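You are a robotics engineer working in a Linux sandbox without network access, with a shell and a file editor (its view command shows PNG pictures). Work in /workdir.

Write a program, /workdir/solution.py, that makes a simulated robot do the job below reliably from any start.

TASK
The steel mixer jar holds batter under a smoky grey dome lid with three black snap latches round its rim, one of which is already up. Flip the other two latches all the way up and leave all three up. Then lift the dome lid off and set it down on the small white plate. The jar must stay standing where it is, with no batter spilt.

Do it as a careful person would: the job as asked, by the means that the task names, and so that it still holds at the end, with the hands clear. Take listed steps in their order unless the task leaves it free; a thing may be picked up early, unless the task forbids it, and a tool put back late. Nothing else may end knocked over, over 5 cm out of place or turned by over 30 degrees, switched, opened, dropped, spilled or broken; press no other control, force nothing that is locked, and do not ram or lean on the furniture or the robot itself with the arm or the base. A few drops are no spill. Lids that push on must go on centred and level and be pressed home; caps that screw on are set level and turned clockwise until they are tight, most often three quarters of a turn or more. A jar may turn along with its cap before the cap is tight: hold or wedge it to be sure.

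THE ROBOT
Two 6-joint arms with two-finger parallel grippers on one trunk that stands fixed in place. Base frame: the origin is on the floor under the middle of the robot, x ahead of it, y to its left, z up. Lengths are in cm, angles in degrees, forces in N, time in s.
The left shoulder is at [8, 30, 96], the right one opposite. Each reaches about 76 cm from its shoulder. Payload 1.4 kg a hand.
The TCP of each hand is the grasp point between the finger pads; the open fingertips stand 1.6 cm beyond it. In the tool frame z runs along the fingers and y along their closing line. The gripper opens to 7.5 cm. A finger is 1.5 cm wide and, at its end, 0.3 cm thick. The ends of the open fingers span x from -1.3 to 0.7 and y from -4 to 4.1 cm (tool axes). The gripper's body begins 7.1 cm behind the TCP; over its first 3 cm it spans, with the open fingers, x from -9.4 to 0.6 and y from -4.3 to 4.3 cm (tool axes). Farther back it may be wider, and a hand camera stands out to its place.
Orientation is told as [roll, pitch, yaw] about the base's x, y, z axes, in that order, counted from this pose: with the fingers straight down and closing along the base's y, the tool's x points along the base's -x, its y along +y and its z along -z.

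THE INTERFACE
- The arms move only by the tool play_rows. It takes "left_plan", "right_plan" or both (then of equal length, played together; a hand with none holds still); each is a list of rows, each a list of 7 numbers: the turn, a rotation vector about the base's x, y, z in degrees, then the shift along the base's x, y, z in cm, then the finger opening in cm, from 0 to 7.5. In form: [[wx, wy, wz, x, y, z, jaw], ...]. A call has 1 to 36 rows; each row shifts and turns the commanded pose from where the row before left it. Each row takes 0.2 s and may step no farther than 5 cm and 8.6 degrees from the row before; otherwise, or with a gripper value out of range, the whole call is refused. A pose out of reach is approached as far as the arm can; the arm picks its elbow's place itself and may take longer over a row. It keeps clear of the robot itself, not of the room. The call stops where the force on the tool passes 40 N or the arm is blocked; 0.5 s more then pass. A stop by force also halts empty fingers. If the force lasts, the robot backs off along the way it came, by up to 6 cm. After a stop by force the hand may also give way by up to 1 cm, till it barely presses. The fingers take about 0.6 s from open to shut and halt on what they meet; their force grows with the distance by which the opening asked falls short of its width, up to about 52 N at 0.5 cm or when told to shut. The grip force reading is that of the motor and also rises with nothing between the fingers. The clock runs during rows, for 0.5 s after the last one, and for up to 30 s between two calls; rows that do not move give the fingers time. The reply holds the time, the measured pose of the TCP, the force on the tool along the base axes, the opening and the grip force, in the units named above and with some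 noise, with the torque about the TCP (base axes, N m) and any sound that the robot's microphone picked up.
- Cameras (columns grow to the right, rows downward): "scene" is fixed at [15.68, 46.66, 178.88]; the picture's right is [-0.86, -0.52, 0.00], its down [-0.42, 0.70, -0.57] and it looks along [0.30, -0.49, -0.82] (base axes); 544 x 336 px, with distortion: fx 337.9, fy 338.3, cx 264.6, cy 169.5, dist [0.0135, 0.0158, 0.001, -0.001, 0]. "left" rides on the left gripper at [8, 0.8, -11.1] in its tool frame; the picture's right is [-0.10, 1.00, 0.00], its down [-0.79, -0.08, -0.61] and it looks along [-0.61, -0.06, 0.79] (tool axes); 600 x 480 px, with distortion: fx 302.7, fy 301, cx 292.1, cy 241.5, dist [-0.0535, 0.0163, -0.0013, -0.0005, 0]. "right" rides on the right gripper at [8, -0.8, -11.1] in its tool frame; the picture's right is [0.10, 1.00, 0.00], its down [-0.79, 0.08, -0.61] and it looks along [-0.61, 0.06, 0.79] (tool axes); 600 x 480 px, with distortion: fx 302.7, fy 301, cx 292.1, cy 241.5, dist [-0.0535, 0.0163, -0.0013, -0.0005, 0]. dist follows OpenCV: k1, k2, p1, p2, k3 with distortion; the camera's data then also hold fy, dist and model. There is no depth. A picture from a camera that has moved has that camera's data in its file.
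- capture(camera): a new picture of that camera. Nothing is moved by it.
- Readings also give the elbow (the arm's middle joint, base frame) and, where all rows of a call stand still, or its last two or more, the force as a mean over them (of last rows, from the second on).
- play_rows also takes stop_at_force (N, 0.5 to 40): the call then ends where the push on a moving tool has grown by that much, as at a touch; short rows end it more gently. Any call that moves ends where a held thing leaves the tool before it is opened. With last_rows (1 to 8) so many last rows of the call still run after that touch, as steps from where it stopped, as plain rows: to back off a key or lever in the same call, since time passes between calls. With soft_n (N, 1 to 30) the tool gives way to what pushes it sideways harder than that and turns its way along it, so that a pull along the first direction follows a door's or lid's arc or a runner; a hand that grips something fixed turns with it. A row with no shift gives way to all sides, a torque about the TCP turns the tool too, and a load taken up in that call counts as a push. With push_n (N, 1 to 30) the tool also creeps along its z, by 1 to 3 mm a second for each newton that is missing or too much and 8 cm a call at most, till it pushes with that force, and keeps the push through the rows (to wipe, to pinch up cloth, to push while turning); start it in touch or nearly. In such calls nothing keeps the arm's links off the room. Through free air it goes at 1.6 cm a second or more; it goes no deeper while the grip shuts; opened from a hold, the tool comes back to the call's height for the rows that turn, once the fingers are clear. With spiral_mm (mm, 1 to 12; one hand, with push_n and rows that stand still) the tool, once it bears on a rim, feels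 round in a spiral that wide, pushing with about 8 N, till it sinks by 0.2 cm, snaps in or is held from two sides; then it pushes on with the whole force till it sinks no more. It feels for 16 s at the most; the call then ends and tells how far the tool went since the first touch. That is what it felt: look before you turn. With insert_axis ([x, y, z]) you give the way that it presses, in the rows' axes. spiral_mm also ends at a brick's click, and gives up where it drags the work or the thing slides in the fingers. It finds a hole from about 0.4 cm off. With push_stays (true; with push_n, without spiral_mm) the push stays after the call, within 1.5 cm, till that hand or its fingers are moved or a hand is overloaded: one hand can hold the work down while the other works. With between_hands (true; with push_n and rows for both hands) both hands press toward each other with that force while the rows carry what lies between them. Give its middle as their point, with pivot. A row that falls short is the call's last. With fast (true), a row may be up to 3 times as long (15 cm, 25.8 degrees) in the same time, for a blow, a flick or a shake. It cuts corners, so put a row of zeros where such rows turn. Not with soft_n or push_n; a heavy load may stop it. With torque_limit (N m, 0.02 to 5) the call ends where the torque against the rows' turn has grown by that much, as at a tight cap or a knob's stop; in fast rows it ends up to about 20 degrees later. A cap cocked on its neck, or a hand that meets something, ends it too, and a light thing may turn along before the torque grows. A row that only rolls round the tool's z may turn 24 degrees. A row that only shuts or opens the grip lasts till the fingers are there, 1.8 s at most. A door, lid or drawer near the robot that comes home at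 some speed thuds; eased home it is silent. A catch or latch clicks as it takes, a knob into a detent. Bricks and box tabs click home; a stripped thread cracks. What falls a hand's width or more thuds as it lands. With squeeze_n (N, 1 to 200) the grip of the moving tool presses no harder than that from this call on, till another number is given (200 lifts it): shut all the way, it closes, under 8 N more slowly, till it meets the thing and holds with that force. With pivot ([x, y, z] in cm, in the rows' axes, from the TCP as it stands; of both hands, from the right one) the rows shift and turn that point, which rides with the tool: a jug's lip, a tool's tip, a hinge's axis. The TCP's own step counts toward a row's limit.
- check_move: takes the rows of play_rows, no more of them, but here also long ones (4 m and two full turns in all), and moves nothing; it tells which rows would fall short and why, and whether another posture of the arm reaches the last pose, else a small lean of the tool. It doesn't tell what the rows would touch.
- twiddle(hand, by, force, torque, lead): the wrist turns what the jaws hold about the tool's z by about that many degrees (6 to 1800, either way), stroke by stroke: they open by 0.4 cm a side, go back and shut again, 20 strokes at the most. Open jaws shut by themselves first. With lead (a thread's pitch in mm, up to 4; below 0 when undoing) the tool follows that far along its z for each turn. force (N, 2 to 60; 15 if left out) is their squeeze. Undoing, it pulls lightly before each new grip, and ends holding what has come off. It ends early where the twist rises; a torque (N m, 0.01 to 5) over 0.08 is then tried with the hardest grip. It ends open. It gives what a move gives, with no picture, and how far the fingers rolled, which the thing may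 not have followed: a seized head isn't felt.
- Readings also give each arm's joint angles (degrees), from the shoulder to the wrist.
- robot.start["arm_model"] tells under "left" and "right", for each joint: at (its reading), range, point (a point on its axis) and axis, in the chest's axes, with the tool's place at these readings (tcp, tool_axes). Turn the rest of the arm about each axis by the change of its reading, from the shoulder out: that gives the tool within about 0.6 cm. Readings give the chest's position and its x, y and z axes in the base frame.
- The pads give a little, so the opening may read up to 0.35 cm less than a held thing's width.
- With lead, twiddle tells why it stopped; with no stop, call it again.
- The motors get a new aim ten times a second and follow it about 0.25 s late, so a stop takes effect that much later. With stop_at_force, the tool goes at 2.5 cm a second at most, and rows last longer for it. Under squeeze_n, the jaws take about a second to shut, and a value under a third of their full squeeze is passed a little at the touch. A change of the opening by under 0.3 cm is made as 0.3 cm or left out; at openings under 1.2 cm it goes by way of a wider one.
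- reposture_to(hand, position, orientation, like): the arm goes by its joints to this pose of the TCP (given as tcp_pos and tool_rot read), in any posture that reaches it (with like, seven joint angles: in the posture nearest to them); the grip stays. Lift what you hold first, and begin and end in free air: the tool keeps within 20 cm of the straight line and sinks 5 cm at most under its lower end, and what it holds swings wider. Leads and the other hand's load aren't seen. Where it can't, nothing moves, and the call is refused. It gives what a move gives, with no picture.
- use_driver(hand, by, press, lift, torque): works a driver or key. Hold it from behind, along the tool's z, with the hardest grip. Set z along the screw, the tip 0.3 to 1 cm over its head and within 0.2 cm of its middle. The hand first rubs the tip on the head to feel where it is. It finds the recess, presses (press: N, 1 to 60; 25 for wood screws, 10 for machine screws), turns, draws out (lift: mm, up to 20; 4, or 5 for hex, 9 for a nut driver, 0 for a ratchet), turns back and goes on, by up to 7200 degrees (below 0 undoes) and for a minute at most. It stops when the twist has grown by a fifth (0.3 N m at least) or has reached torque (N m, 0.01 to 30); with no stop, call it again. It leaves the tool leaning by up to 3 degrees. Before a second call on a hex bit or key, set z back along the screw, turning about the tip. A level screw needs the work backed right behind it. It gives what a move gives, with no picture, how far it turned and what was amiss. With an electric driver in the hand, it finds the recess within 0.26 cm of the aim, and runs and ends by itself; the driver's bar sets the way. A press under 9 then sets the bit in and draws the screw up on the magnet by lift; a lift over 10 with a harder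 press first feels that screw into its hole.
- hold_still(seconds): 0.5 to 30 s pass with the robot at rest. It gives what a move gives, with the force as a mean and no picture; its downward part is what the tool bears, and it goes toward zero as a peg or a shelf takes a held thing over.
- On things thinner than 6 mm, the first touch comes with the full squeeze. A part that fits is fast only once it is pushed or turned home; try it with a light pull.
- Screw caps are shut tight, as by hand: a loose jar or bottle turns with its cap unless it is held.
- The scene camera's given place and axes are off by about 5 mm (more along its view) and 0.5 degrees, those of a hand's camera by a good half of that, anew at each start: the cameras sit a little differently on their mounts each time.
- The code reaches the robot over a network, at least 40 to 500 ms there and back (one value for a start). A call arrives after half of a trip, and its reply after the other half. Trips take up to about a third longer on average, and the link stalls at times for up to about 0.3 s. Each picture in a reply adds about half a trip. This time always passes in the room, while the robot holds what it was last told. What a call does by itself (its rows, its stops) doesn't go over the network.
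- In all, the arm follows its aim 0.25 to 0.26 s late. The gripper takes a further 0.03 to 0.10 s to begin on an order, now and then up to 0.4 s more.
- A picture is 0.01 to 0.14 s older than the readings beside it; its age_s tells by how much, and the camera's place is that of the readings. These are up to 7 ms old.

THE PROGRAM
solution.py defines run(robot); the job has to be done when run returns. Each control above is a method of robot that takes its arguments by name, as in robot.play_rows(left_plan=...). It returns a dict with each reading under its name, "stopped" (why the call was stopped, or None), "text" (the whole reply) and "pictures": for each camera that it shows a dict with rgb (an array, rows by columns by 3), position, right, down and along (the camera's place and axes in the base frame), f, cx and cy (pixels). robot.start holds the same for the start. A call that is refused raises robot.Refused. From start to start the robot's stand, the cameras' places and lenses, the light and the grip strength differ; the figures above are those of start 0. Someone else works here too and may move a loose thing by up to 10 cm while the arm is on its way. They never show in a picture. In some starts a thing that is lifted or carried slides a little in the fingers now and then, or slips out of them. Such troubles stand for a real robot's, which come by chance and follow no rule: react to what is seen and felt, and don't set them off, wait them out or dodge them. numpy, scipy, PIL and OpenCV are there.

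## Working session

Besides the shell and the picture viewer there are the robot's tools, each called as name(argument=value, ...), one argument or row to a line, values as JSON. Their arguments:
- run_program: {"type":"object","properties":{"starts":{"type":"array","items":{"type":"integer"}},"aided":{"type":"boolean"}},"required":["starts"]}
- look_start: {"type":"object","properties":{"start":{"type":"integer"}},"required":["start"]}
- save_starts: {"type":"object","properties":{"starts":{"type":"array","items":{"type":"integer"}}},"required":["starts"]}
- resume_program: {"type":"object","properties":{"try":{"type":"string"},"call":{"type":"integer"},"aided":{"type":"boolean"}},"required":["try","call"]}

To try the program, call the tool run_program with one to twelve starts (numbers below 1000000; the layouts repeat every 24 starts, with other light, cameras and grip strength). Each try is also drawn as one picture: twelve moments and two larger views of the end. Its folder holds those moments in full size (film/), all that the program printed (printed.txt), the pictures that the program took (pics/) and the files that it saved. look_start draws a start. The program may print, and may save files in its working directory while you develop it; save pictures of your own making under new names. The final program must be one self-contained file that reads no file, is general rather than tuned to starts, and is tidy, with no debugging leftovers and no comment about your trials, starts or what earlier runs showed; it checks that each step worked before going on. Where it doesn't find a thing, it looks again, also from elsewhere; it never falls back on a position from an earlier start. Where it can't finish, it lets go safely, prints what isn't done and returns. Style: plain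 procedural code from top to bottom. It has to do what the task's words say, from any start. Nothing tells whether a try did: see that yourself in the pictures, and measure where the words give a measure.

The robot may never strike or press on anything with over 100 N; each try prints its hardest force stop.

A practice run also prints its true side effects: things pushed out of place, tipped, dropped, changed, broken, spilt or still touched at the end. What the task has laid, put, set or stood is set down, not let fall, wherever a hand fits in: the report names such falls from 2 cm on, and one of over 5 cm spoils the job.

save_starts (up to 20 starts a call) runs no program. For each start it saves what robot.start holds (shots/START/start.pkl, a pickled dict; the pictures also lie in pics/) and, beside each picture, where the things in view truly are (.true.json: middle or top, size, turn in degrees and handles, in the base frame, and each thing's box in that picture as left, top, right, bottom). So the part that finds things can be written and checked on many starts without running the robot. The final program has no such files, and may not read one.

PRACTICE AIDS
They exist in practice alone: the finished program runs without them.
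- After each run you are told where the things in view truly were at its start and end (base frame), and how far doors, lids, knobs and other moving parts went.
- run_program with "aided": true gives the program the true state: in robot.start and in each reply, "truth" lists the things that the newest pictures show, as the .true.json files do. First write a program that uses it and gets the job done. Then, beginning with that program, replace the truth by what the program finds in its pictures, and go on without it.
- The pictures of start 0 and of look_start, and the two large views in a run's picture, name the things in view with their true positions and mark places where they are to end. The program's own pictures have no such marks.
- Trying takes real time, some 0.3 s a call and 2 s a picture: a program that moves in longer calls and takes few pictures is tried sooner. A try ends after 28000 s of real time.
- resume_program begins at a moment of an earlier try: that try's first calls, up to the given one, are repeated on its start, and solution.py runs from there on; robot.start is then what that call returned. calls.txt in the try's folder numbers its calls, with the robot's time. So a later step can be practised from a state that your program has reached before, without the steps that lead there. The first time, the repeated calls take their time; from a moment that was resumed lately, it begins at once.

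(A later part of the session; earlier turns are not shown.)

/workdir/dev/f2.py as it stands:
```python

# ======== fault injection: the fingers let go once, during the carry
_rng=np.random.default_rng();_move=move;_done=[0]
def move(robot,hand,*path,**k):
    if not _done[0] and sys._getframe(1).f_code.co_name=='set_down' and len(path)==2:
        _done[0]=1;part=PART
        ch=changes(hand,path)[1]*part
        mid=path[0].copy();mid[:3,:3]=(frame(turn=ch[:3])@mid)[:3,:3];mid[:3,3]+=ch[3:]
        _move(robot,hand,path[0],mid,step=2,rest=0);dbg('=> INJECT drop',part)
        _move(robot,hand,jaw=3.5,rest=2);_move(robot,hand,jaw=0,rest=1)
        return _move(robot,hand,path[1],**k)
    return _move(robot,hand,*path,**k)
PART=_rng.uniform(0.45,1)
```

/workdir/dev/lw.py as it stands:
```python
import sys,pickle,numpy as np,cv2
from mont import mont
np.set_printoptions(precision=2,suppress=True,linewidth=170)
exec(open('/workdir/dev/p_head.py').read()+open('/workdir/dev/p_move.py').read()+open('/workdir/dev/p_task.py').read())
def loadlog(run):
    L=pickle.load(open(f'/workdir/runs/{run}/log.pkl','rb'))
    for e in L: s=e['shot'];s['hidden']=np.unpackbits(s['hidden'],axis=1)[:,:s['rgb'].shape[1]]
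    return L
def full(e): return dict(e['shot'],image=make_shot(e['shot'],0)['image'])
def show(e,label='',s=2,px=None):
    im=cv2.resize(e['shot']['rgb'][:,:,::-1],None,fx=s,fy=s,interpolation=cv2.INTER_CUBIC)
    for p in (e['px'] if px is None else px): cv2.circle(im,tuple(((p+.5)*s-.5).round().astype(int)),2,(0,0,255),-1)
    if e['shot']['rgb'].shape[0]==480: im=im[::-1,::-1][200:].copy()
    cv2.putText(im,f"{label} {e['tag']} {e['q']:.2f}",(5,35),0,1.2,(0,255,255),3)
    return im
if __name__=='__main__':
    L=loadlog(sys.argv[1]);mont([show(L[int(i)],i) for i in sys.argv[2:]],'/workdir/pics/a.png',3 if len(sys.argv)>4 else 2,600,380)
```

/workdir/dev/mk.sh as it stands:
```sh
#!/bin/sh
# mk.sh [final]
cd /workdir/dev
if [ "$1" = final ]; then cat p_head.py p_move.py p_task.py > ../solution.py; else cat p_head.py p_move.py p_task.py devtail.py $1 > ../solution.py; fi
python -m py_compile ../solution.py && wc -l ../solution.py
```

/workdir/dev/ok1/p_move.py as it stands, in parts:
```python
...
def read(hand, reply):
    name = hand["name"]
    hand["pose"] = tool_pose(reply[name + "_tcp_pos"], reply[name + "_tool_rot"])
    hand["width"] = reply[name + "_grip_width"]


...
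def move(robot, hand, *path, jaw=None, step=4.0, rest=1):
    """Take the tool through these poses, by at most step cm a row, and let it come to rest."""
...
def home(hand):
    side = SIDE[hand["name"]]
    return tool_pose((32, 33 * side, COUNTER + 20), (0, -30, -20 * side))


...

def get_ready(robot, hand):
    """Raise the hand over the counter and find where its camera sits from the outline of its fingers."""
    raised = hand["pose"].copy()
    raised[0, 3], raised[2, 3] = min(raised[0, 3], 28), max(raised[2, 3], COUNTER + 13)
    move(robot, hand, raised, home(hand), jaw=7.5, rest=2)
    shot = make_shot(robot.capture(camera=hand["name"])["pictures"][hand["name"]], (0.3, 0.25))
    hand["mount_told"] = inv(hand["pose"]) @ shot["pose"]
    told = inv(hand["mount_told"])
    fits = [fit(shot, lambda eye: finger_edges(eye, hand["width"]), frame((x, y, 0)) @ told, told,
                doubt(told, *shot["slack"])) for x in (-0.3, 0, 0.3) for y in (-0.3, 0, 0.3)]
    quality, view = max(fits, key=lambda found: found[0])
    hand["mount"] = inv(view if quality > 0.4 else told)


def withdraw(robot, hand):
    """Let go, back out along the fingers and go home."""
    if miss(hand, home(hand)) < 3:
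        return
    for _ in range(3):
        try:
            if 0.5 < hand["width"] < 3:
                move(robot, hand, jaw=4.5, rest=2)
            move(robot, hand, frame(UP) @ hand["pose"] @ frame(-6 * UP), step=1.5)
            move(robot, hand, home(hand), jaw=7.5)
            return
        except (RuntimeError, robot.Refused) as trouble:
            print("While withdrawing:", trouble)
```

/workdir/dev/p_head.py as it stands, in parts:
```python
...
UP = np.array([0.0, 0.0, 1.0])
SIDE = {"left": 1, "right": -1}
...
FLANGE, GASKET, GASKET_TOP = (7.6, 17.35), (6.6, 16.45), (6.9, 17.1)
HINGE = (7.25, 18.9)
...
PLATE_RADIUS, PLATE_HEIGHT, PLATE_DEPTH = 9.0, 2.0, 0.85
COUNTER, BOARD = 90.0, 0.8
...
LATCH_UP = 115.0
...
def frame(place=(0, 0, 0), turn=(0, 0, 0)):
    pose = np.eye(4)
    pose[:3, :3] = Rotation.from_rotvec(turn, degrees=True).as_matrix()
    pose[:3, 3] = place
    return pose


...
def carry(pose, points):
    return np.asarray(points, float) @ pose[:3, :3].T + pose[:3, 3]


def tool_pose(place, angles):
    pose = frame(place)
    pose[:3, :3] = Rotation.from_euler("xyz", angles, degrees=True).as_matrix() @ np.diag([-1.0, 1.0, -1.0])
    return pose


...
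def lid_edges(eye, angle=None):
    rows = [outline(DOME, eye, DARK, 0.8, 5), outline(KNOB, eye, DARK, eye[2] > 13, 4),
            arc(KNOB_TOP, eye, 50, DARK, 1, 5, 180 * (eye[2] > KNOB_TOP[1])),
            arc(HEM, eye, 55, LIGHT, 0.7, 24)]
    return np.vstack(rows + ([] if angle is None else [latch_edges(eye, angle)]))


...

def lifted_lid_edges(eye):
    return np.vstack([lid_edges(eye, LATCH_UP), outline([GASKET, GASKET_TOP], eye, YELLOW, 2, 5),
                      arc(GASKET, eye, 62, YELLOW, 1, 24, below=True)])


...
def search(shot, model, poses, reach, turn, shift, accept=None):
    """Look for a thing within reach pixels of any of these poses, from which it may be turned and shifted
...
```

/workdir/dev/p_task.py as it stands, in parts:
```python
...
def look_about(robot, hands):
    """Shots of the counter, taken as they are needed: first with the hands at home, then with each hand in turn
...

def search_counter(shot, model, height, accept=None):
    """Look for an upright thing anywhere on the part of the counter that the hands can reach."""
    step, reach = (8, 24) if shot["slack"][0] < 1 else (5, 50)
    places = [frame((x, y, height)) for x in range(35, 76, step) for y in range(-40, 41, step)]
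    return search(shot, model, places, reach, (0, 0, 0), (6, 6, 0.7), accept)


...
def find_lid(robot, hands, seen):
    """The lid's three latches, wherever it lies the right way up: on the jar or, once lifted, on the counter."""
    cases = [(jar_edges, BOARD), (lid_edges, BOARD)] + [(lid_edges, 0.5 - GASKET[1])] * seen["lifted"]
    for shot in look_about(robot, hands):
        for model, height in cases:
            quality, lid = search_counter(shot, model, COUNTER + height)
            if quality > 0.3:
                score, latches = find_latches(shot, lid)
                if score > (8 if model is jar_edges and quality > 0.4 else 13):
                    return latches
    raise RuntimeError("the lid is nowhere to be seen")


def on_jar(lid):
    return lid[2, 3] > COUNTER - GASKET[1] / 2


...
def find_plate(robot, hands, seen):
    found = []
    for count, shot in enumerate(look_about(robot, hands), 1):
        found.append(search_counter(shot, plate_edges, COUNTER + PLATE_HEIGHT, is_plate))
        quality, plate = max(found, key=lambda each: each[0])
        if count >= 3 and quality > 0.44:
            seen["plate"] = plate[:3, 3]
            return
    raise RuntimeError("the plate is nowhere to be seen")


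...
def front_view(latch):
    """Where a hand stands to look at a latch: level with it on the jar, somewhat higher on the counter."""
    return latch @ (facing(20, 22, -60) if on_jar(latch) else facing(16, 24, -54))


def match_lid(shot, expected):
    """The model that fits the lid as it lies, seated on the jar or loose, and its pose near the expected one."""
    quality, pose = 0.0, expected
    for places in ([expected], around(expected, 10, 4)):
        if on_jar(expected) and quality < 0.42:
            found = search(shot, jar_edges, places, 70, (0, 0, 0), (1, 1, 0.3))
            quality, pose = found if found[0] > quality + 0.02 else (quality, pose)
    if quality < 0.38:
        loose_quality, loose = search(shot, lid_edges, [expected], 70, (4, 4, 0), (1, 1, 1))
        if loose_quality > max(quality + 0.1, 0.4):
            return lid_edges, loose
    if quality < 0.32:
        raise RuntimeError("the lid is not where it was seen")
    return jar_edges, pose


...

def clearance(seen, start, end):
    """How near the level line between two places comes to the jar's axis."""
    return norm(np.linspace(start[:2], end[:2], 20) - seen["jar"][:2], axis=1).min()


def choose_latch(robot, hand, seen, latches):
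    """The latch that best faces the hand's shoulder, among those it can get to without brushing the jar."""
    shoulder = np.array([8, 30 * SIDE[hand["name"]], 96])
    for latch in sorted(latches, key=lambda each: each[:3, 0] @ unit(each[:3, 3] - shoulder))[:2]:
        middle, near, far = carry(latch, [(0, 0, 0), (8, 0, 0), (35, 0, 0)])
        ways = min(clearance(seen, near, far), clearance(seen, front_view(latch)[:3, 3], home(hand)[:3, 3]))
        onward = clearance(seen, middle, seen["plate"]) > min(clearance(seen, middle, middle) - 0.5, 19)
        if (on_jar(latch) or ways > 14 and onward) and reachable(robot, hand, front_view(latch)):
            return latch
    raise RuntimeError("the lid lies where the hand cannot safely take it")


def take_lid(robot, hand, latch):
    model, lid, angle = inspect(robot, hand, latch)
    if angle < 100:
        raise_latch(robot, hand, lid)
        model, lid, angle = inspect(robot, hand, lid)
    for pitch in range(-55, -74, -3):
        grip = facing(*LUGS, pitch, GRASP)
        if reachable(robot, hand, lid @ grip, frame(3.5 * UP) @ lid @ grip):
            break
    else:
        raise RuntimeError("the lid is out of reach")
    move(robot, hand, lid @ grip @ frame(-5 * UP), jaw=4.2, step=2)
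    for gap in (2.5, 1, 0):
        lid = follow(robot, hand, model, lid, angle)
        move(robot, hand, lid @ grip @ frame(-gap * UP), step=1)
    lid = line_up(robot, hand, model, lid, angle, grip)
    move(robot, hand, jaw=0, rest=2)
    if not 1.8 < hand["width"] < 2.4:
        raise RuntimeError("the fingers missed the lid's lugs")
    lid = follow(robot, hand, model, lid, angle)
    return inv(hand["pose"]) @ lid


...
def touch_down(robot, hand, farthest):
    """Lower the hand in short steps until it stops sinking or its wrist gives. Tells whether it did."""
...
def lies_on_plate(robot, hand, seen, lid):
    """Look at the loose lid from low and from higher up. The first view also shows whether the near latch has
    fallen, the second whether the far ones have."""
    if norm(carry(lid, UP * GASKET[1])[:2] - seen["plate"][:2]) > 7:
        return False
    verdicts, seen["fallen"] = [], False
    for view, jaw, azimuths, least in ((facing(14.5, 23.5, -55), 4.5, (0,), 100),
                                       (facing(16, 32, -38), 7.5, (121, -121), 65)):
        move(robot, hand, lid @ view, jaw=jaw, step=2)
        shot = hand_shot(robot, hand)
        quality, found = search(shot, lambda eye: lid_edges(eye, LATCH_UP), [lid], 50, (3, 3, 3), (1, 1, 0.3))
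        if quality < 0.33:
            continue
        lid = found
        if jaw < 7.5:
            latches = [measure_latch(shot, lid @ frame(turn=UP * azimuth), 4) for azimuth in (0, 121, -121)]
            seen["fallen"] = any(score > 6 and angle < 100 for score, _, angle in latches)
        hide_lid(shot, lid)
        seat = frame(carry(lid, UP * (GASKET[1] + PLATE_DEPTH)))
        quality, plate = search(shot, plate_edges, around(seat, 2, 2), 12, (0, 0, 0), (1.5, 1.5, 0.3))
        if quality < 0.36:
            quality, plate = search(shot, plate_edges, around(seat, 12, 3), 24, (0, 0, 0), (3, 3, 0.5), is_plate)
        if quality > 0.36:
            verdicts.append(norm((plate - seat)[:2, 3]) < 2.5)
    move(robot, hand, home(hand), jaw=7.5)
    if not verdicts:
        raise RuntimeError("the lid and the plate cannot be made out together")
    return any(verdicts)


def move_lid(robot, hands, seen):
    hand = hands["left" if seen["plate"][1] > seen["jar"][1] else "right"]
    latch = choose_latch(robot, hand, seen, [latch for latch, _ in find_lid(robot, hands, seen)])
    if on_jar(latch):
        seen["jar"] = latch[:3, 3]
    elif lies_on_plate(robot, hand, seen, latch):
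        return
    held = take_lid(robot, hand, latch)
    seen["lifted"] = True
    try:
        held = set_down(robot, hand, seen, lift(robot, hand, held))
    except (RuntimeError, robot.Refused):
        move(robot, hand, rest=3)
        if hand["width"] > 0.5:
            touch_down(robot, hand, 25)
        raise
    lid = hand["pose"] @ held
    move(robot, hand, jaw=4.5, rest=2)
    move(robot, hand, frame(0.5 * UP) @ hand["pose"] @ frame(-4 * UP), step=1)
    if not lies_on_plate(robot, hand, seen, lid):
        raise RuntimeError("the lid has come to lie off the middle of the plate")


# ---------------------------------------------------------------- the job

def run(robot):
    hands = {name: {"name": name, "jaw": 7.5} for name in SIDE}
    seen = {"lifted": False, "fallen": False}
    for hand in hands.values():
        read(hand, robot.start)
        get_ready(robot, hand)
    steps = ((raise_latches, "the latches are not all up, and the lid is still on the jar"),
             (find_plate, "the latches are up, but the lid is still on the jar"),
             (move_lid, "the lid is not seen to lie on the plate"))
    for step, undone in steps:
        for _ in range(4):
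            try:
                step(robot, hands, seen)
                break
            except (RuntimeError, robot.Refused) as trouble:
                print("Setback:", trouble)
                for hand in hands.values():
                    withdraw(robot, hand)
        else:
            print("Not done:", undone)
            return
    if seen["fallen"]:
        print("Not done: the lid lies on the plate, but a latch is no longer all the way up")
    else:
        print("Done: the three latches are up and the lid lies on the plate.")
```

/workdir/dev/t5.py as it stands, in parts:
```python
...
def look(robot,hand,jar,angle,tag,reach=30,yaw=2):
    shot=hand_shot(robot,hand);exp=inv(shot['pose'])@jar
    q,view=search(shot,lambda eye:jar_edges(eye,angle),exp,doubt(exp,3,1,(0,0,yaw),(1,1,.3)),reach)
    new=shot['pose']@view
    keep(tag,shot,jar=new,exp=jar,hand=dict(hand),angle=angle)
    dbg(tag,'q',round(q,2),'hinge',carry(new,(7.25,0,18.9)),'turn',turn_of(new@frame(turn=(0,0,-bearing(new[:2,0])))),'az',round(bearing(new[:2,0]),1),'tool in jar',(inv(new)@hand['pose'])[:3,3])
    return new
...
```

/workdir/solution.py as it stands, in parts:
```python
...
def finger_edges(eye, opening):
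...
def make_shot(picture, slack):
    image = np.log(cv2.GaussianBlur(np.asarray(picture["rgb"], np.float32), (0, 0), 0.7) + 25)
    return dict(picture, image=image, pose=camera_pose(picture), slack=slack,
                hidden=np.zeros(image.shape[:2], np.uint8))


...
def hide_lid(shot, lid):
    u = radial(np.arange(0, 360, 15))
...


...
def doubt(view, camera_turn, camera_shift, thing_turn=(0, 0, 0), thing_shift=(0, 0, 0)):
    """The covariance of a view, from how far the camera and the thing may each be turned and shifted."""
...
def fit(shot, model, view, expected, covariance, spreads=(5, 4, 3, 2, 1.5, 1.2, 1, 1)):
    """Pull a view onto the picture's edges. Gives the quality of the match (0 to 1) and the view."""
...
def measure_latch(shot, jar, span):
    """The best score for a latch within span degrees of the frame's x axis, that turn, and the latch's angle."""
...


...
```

```bash
cd /workdir/dev; python - <<'E'
h=open('p_head.py').read()
h=h.replace('''def lifted_lid_edges(eye):
    return np.vstack([lid_edges(eye, LATCH_UP),''','''def lifted_lid_edges(eye, angle=LATCH_UP):
    return np.vstack([lid_edges(eye, angle),''')
h=h.replace('''def tool_pose(place''','''def distance(point, start, end):
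    """How near the straight way between two places comes to a point, seen from above."""
    return norm(np.linspace(start[:2], end[:2], 30) - point[:2], axis=1).min()


def tool_pose(place''')
open('p_head.py','w').write(h)
t=open('p_task.py').read()
def rep(a,b):
    global t
    assert t.count(a)==1,a
    t=t.replace(a,b)
rep('def search_counter(shot, model, height, accept=None):\n    """Look for an upright thing anywhere','def search_counter(shot, model, height, lean=0, accept=None):\n    """Look for a thing anywhere')
rep('reach, (0, 0, 0), (6, 6, 0.7), accept)','reach, (lean, lean, 0), (6, 6, 0.7), accept)')
rep('''    cases = [(jar_edges, BOARD), (lid_edges, BOARD)] + [(lid_edges, 0.5 - GASKET[1])] * seen["lifted"]
    for shot in look_about(robot, hands):
        for model, height in cases:
            quality, lid = search_counter(shot, model, COUNTER + height)
''','''    def on_the_way(_, lid):
        middle = carry(lid, UP * HINGE[1])
        return distance(middle, seen["jar"], seen["plate"]) < 16 and norm((middle - seen["jar"])[:2]) > 11

    cases = [(jar_edges, BOARD, 0, None), (lid_edges, BOARD, 0, None)]
    if seen["lifted"]:
        cases.append((lid_edges, 1 - GASKET[1], 10, on_the_way))
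    for shot in look_about(robot, hands):
        for model, height, lean, accept in cases:
            quality, lid = search_counter(shot, model, COUNTER + height, lean, accept)
''')
rep('quality > 0.4 else 13)','quality > 0.4 else 12)')
rep('COUNTER + PLATE_HEIGHT, is_plate))','COUNTER + PLATE_HEIGHT, accept=is_plate))')
rep('''        loose_quality, loose = search(shot, lid_edges, [expected], 70, (4, 4, 0), (1, 1, 1))
        if loose_quality > max(quality + 0.1, 0.4):
            return lid_edges, loose
''','''        model, middle = lid_edges if on_jar(expected) else lifted_lid_edges, frame(UP * HINGE[1])
        askew = [expected @ middle @ frame((shift, 0, 0), (*lean, turn)) @ inv(middle) for shift in (-3, 0, 3)
                 for lean in ((0, 0), (10, 0), (-10, 0), (0, 10), (0, -10)) for turn in (-8, 0, 8)]
        loose_quality, loose = search(shot, lambda eye: model(eye, LATCH_UP), askew, 70, (6, 6, 6), (1.5, 1.5, 1))
        if loose_quality > max(quality + 0.1, 0.37):
            return model, loose
''')
a=t.index('def clearance');b=t.index('def choose_latch')
t=t[:a]+t[b:]
rep('''    shoulder = np.array([8, 30 * SIDE[hand["name"]], 96])''','''    jar, shoulder = seen["jar"], np.array([8, 30 * SIDE[hand["name"]], 96])''')
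rep('''min(clearance(seen, near, far), clearance(seen, front_view(latch)[:3, 3], home(hand)[:3, 3]))''','''min(distance(jar, near, far), distance(jar, front_view(latch)[:3, 3], home(hand)[:3, 3]))''')
rep('''clearance(seen, middle, seen["plate"]) > min(clearance(seen, middle, middle) - 0.5, 19)''','''distance(jar, middle, seen["plate"]) > min(norm((middle - jar)[:2]) - 0.5, 19)''')
rep('''    if angle < 100:
        raise_latch''','''    if angle < 100 and model is jar_edges:
        raise_latch''')
rep('''        if hand["width"] > 0.5:
            touch_down(robot, hand, 25)
''','''        if hand["width"] > 0.5:
            touch_down(robot, hand, 25)
        else:
            seen["dropped"] = True
''')
t=t.replace('"fallen"','"sunk"')
rep('seen = {"lifted": False, "sunk": False}','seen = {"lifted": False, "dropped": False, "sunk": False}')
rep('''    else:
        print("Done:''','''    elif seen["dropped"]:
        print("The lid lies on the plate, but it fell on the way, which may have jolted its latches down a little.")
    else:
        print("Done:''')
rep("whether the near latch has\n    fallen, the second","whether the near latch has\n    sunk, the second")
open('p_task.py','w').write(t)
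E
./mk.sh f2.py
```

```text
996 ../solution.py
```

run_program(
  starts=[10,23,6],
  aided=true,
)

```text
start 10: the program ran to its end; ended at 425 s after 189 calls; force stops 0; side effects: none; picture: runs/023_start10/film.png
truly, at the start (base frame, cm): back lid clamp middle [51.7, -10.9, 107.8], turned to -0.0 degrees (shut 0.0, open 115.0); right lid clamp middle [51.8, 3.0, 107.8], turned to -0.0 degrees (shut 0.0, open 115.0); mixer jar middle [57.4, -4.3, 99.4], turned -13.0 degrees; side plate middle [44.0, 22.0, 91.0], turned -90.0 degrees; potato stick middle [64.0, -42.5, 93.3], turned 58.0 degrees; potato stick middle [65.6, -47.3, 92.2], turned -17.0 degrees; potato stick middle [66.1, -45.5, 92.9], turned -2.0 degrees; purple spoon middle [69.9, 27.2, 90.7], turned -6.0 degrees; dome lid middle [56.0, -4.0, 111.7], turned -13.0 degrees; potato stick middle [66.7, -48.5, 92.5], turned -5.0 degrees; potato stick middle [66.9, -43.3, 92.3], turned -23.0 degrees; potato stick middle [66.9, -44.2, 92.1], turned -20.0 degrees; scalloped glass bowl middle [67.0, -44.5, 92.6], turned -90.0 degrees; potato stick middle [67.5, -45.5, 92.1], turned -19.0 degrees; lid stopper middle [56.3, -4.1, 117.1], turned -13.0 degrees
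truly, at the end (base frame, cm): back lid clamp middle [45.4, 12.4, 95.0], turned to 96.3 degrees (shut 0.0, open 115.0); right lid clamp middle [36.8, 25.1, 94.5], turned to 106.0 degrees (shut 0.0, open 115.0); mixer jar middle [57.3, -4.4, 99.4], turned -12.0 degrees; lid stopper middle [44.9, 21.7, 101.1], turned 22.0 degrees; dome lid middle [44.9, 21.5, 95.6], turned 22.0 degrees; side plate middle [44.3, 21.8, 91.0], turned -93.0 degrees; front lid clamp middle [52.3, 26.5, 95.1], turned to 102.2 degrees (shut 0.0, open 115.0); potato stick middle [64.0, -42.5, 93.3], turned 58.0 degrees; potato stick middle [66.1, -45.5, 92.9], turned -2.0 degrees; potato stick middle [66.9, -43.3, 92.3], turned -23.0 degrees; potato stick middle [66.9, -44.2, 92.1], turned -20.0 degrees; potato stick middle [67.6, -41.8, 92.0], turned -22.0 degrees; potato stick middle [65.6, -47.3, 92.2], turned -17.0 degrees; scalloped glass bowl middle [67.0, -44.5, 92.6], turned -90.0 degrees; potato stick middle [66.3, -46.3, 91.9], turned -15.0 degrees; potato stick middle [67.5, -45.5, 92.1], turned -19.0 degrees
truly, parts that move: back lid clamp turns from 0 (shut) to 115 (open) degrees: -0 at the start, -0 to 115 on the way, 96.3 at the end; right lid clamp turns from 0 (shut) to 115 (open) degrees: -0 at the start, -0 to 115 on the way, 106 at the end; front lid clamp turns from 0 (shut) to 115 (open) degrees: 114.8 at the start, 102.2 to 114.8 on the way, 102.2 at the end
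Setback: the lid has slipped from the fingers
The lid lies on the plate, but it fell on the way, which may have jolted its latches down a little.

start 23: the program ran to its end; ended at 205 s after 125 calls; force stops 0; side effects: none; picture: runs/023_start23/film.png
truly, at the start (base frame, cm): back lid clamp middle [51.7, -5.9, 107.8], turned to -0.0 degrees (shut 0.0, open 115.0); right lid clamp middle [51.8, 8.0, 107.8], turned to -0.0 degrees (shut 0.0, open 115.0); mixer jar middle [57.4, 0.7, 99.4], turned -13.0 degrees; side plate middle [44.0, 27.0, 91.0], turned -90.0 degrees; dome lid middle [56.0, 1.0, 111.7], turned -13.0 degrees; lid stopper middle [56.3, 0.9, 117.1], turned -13.0 degrees; potato stick middle [64.0, -37.5, 93.3], turned 58.0 degrees; purple spoon middle [69.9, 32.2, 90.7], turned -6.0 degrees; potato stick middle [65.6, -42.3, 92.2], turned -17.0 degrees; potato stick middle [66.1, -40.5, 92.9], turned -2.0 degrees; potato stick middle [66.7, -43.5, 92.5], turned -5.0 degrees; potato stick middle [66.3, -41.3, 91.9], turned -15.0 degrees; black board middle [62.0, 1.9, 90.4], turned -50.0 degrees; potato stick middle [66.9, -39.2, 92.1], turned -20.0 degrees; potato stick middle [66.9, -38.3, 92.3], turned -23.0 degrees; scalloped glass bowl middle [67.0, -39.5, 92.6], turned -90.0 degrees
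truly, at the end (base frame, cm): back lid clamp middle [44.4, 17.8, 95.3], turned to 108.4 degrees (shut 0.0, open 115.0); right lid clamp middle [36.4, 30.5, 94.7], turned to 108.3 degrees (shut 0.0, open 115.0); mixer jar middle [57.4, 0.8, 99.4], turned -13.0 degrees; lid stopper middle [44.4, 26.8, 101.1], turned 20.0 degrees; dome lid middle [44.3, 26.6, 95.6], turned 20.0 degrees; side plate middle [43.9, 27.0, 91.0], turned -90.0 degrees; front lid clamp middle [51.7, 31.2, 95.1], turned to 109.1 degrees (shut 0.0, open 115.0); potato stick middle [64.0, -37.5, 93.3], turned 58.0 degrees; potato stick middle [66.1, -40.5, 92.9], turned -2.0 degrees; potato stick middle [65.6, -42.3, 92.2], turned -17.0 degrees; potato stick middle [66.9, -38.3, 92.3], turned -23.0 degrees; potato stick middle [66.9, -39.2, 92.1], turned -20.0 degrees; potato stick middle [66.3, -41.3, 91.9], turned -15.0 degrees; scalloped glass bowl middle [67.0, -39.5, 92.6], turned -90.0 degrees; potato stick middle [67.6, -36.8, 92.0], turned -22.0 degrees; potato stick middle [66.7, -43.5, 92.5], turned -5.0 degrees
truly, parts that move: back lid clamp turns from 0 (shut) to 115 (open) degrees: -0 at the start, -0 to 115 on the way, 108.4 at the end; right lid clamp turns from 0 (shut) to 115 (open) degrees: -0 at the start, -0 to 115 on the way, 108.3 at the end; front lid clamp turns from 0 (shut) to 115 (open) degrees: 114.8 at the start, 109.1 to 114.8 on the way, 109.1 at the end
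Setback: the lid has slipped from the fingers
The lid lies on the plate, but it fell on the way, which may have jolted its latches down a little.

start 6: the program ran to its end; ended at 196 s after 127 calls; force stops 0; side effects: none; picture: runs/023_start6/film.png
truly, at the start (base frame, cm): right lid clamp middle [56.8, 8.0, 107.8], turned to -0.0 degrees (shut 0.0, open 115.0); mixer jar middle [62.4, 0.7, 99.4], turned -13.0 degrees; side plate middle [49.0, 27.0, 91.0], turned -90.0 degrees; right pot cupboard door middle [38.9, -32.4, 51.0], turned to 0.0 degrees (shut 0.0, open 108.0); potato stick middle [69.0, -37.5, 93.3], turned 58.0 degrees; potato stick middle [71.1, -40.5, 92.9], turned -2.0 degrees; potato stick middle [70.6, -42.3, 92.2], turned -17.0 degrees; left pot cupboard door middle [38.9, 12.4, 51.0], turned to 0.0 degrees (shut 0.0, open 108.0); scalloped glass bowl middle [72.0, -39.5, 92.6], turned -90.0 degrees; potato stick middle [71.7, -43.5, 92.5], turned -5.0 degrees; potato stick middle [74.1, -38.2, 92.3], turned -21.0 degrees
truly, at the end (base frame, cm): back lid clamp middle [51.4, 17.6, 95.5], turned to 103.8 degrees (shut 0.0, open 115.0); right lid clamp middle [41.3, 28.9, 94.4], turned to 108.9 degrees (shut 0.0, open 115.0); mixer jar middle [62.4, 0.4, 99.4], turned -17.0 degrees; lid stopper middle [49.6, 26.8, 101.1], turned 30.0 degrees; dome lid middle [49.7, 26.4, 95.6], turned 30.0 degrees; side plate middle [49.0, 27.0, 91.0], turned -90.0 degrees; front lid clamp middle [56.3, 32.3, 95.2], turned to 109.2 degrees (shut 0.0, open 115.0); potato stick middle [69.0, -37.5, 93.3], turned 58.0 degrees; potato stick middle [71.1, -40.5, 92.9], turned -2.0 degrees; potato stick middle [70.6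, -42.3, 92.2], turned -17.0 degrees; scalloped glass bowl middle [72.0, -39.5, 92.6], turned -90.0 degrees; potato stick middle [71.7, -43.5, 92.5], turned -5.0 degrees
truly, parts that move: right lid clamp turns from 0 (shut) to 115 (open) degrees: -0 at the start, -0 to 115 on the way, 108.9 at the end; right pot cupboard door turns from 0 (shut) to 108 (open) degrees: 0 at the start, 0 to 0 on the way, 0 at the end; left pot cupboard door turns from 0 (shut) to 108 (open) degrees: 0 at the start, 0 to 0 on the way, 0 at the end; front lid clamp turns from 0 (shut) to 115 (open) degrees: 114.8 at the start, 109.2 to 114.8 on the way, 109.2 at the end; back lid clamp turns from 0 (shut) to 115 (open) degrees: -0 at the start, -0 to 115 on the way, 103.8 at the end
Setback: the lid has slipped from the fingers
The lid lies on the plate, but it fell on the way, which may have jolted its latches down a little.
```

```bash
cd /workdir/dev; python - <<'E'
m=open('p_move.py').read()
a=m.index('def get_ready');b=m.index('def withdraw')
m=m[:a]+'''def get_ready(robot, hands, seen):
    """Raise each hand over the counter and find where its camera sits from the outline of its fingers."""
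    for hand in hands.values():
        raised = hand["pose"].copy()
        raised[0, 3], raised[2, 3] = min(raised[0, 3], 28), max(raised[2, 3], COUNTER + 13)
        move(robot, hand, raised, home(hand), jaw=7.5, rest=2)
        shot = make_shot(robot.capture(camera=hand["name"])["pictures"][hand["name"]], (0.3, 0.25))
        hand["mount_told"] = inv(hand["pose"]) @ shot["pose"]
        told = inv(hand["mount_told"])
        fits = [fit(shot, lambda eye: finger_edges(eye, hand["width"]), frame((x, y, 0)) @ told, told,
                    doubt(told, *shot["slack"])) for x in (-0.3, 0, 0.3) for y in (-0.3, 0, 0.3)]
        quality, view = max(fits, key=lambda found: found[0])
        hand["mount"] = inv(view if quality > 0.4 else told)


'''+m[b:]
open('p_move.py','w').write(m)
t=open('p_task.py').read()
t=t.replace('''        read(hand, robot.start)
        get_ready(robot, hand)
    steps = ((raise_latches,''','''        read(hand, robot.start)
    steps = ((get_ready, "the hands cannot be raised, so the latches and the lid are untouched"),
             (raise_latches,''')
t=t.replace('''# ---------------------------------------------------------------- the job

''','''# ---------------------------------------------------------------- the job
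# Every step takes the robot, both hands and "seen": where the jar and the plate last were, and whether
# the lid has been lifted or dropped or a latch has sunk. After a setback the step begins again with a fresh look.

''')
open('p_task.py','w').write(t)
E
./mk.sh final; python - <<'E'
import ast,re
s=open('/workdir/solution.py').read();T=ast.parse(s)
names=[n.name for n in T.body if isinstance(n,ast.FunctionDef)]+[x.id for n in T.body if isinstance(n,ast.Assign) for x in ast.walk(n.targets[0]) if isinstance(x,ast.Name)]
print('unused',[n for n in names if len(re.findall(r'\b'+n+r'\b',s))<2]);print('long',[i+1 for i,l in enumerate(s.split('\n')) if len(l)>120], 'blank3', '\n\n\n\n' in s)
E
python -m pyflakes ../solution.py 2>&1 | head -5; sed -n '/^def lies_on_plate/,$p' ../solution.py
```

```text
928 ../solution.py
unused ['run']
long [] blank3 False
python3.13: No module named pyflakes
def lies_on_plate(robot, hand, seen, lid):
    """Look at the loose lid from low and from higher up. The first view also shows whether the near latch has
    sunk, the second whether the far ones have."""
    if norm(carry(lid, UP * GASKET[1])[:2] - seen["plate"][:2]) > 7:
        return False
    verdicts, seen["sunk"] = [], False
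    for view, jaw, azimuths, least in ((facing(14.5, 23.5, -55), 4.5, (0,), 100),
                                       (facing(16, 32, -38), 7.5, (121, -121), 65)):
        move(robot, hand, lid @ view, jaw=jaw, step=2)
        shot = hand_shot(robot, hand)
        quality, found = search(shot, lambda eye: lid_edges(eye, LATCH_UP), [lid], 50, (3, 3, 3), (1, 1, 0.3))
        if quality < 0.33:
            continue
        lid = found
        if jaw < 7.5:
            latches = [measure_latch(shot, lid @ frame(turn=UP * azimuth), 4) for azimuth in (0, 121, -121)]
            seen["sunk"] = any(score > 6 and angle < 100 for score, _, angle in latches)
        hide_lid(shot, lid)
        seat = frame(carry(lid, UP * (GASKET[1] + PLATE_DEPTH)))
        quality, plate = search(shot, plate_edges, around(seat, 2, 2), 12, (0, 0, 0), (1.5, 1.5, 0.3))
        if quality < 0.36:
            quality, plate = search(shot, plate_edges, around(seat, 12, 3), 24, (0, 0, 0), (3, 3, 0.5), is_plate)
        if quality > 0.36:
            verdicts.append(norm((plate - seat)[:2, 3]) < 2.5)
    move(robot, hand, home(hand), jaw=7.5)
    if not verdicts:
        raise RuntimeError("the lid and the plate cannot be made out together")
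    return any(verdicts)


def move_lid(robot, hands, seen):
    hand = hands["left" if seen["plate"][1] > seen["jar"][1] else "right"]
    latch = choose_latch(robot, hand, seen, [latch for latch, _ in find_lid(robot, hands, seen)])
    if on_jar(latch):
        seen["jar"] = latch[:3, 3]
    elif lies_on_plate(robot, hand, seen, latch):
        return
    held = take_lid(robot, hand, latch)
    seen["lifted"] = True
    try:
        held = set_down(robot, hand, seen, lift(robot, hand, held))
    except (RuntimeError, robot.Refused):
        move(robot, hand, rest=3)
        if hand["width"] > 0.5:
            touch_down(robot, hand, 25)
        else:
            seen["dropped"] = True
        raise
    lid = hand["pose"] @ held
    move(robot, hand, jaw=4.5, rest=2)
    move(robot, hand, frame(0.5 * UP) @ hand["pose"] @ frame(-4 * UP), step=1)
    if not lies_on_plate(robot, hand, seen, lid):
        raise RuntimeError("the lid has come to lie off the middle of the plate")


# ---------------------------------------------------------------- the job
# Every step takes the robot, both hands and "seen": where the jar and the plate last were, and whether
# the lid has been lifted or dropped or a latch has sunk. After a setback the step begins again with a fresh look.

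def run(robot):
    hands = {name: {"name": name, "jaw": 7.5} for name in SIDE}
    seen = {"lifted": False, "dropped": False, "sunk": False}
    for hand in hands.values():
        read(hand, robot.start)
    steps = ((get_ready, "the hands cannot be raised, so the latches and the lid are untouched"),
             (raise_latches, "the latches are not all up, and the lid is still on the jar"),
             (find_plate, "the latches are up, but the lid is still on the jar"),
             (move_lid, "the lid is not seen to lie on the plate"))
    for step, undone in steps:
        for _ in range(4):
            try:
                step(robot, hands, seen)
                break
            except (RuntimeError, robot.Refused) as trouble:
                print("Setback:", trouble)
                for hand in hands.values():
                    withdraw(robot, hand)
        else:
            print("Not done:", undone)
            return
    if seen["sunk"]:
        print("Not done: the lid lies on the plate, but a latch is no longer all the way up")
    elif seen["dropped"]:
        print("The lid lies on the plate, but it fell on the way, which may have jolted its latches down a little.")
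    else:
        print("Done: the three latches are up and the lid lies on the plate.")
```

```bash
cd /workdir/dev; python - <<'E'
t=open('p_task.py').read()
a=t.index('        if jaw < 7.5:');b=t.index('        hide_lid(shot, lid)\n        seat')
t=t[:a]+'''        for azimuth in azimuths:
            score, _, angle = measure_latch(shot, lid @ frame(turn=UP * azimuth), 8)
            seen["sunk"] |= score > 5 and angle < least
'''+t[b:]
open('p_task.py','w').write(t)
E
cat > e22.py <<'E'
from lw import *
import glob
o=[]
for d in sorted(glob.glob('/workdir/runs/01[789]_*')+glob.glob('/workdir/runs/02[0-3]_*'))[int(sys.argv[1])::2]:
    run=d.split('/')[-1];L=[e for e in loadlog(run) if e['tag'].startswith('lies_on') and e['jar'][2,3]<85][-2:]
    if len(L)<2: continue
    r=[measure_latch(full(e),e['jar']@frame(turn=UP*az),8) for e,az in ((L[0],0),(L[1],121),(L[1],-121))]
    o.append(run[1:3]+':'+','.join(f'{a}/{s:.0f}' for s,_,a in r))
print(' '.join(o))
E
export OMP_NUM_THREADS=1; python e22.py 0 > /tmp/a0 & python e22.py 1 > /tmp/a1; wait; cat /tmp/a0 /tmp/a1; ./mk.sh final; mkdir -p ok2; cp p_*.py ok2/
```

```text
17:115/10,105/8,105/9 18:115/10,100/6,105/9 18:115/9,100/6,110/9 18:115/10,75/6,105/9 19:115/10,110/7,110/9 19:115/10,115/7,115/9 19:115/8,100/7,100/9 19:115/10,100/6,110/9 19:115/9,115/6,105/10 20:115/9,105/6,105/8 20:115/9,105/7,105/7 22:115/7,75/6,105/10 22:110/7,75/6,105/10 23:105/8,75/5,100/8
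17:115/9,75/7,105/10 18:115/8,70/6,100/9 18:115/9,105/5,105/9 18:115/9,115/7,105/9 19:115/9,100/6,105/10 19:115/10,105/6,100/8 19:115/8,85/4,105/9 19:115/9,100/6,110/10 19:115/10,65/8,115/9 20:115/9,105/7,110/9 20:115/10,80/6,105/9 21:105/6,85/6,100/10 21:110/7,0/4,115/5 22:110/7,100/6,105/9 23:105/6,70/6,100/10 23:70/2,65/6,105/13
928 ../solution.py
```

```bash
cd /workdir/dev; sed -i 's/(121, -121), 65))/(121, -121), 55))/' p_task.py; grep -c '(121, -121), 55' p_task.py; ./mk.sh final; cp p_*.py ok2/
```

```text
1
928 ../solution.py
```

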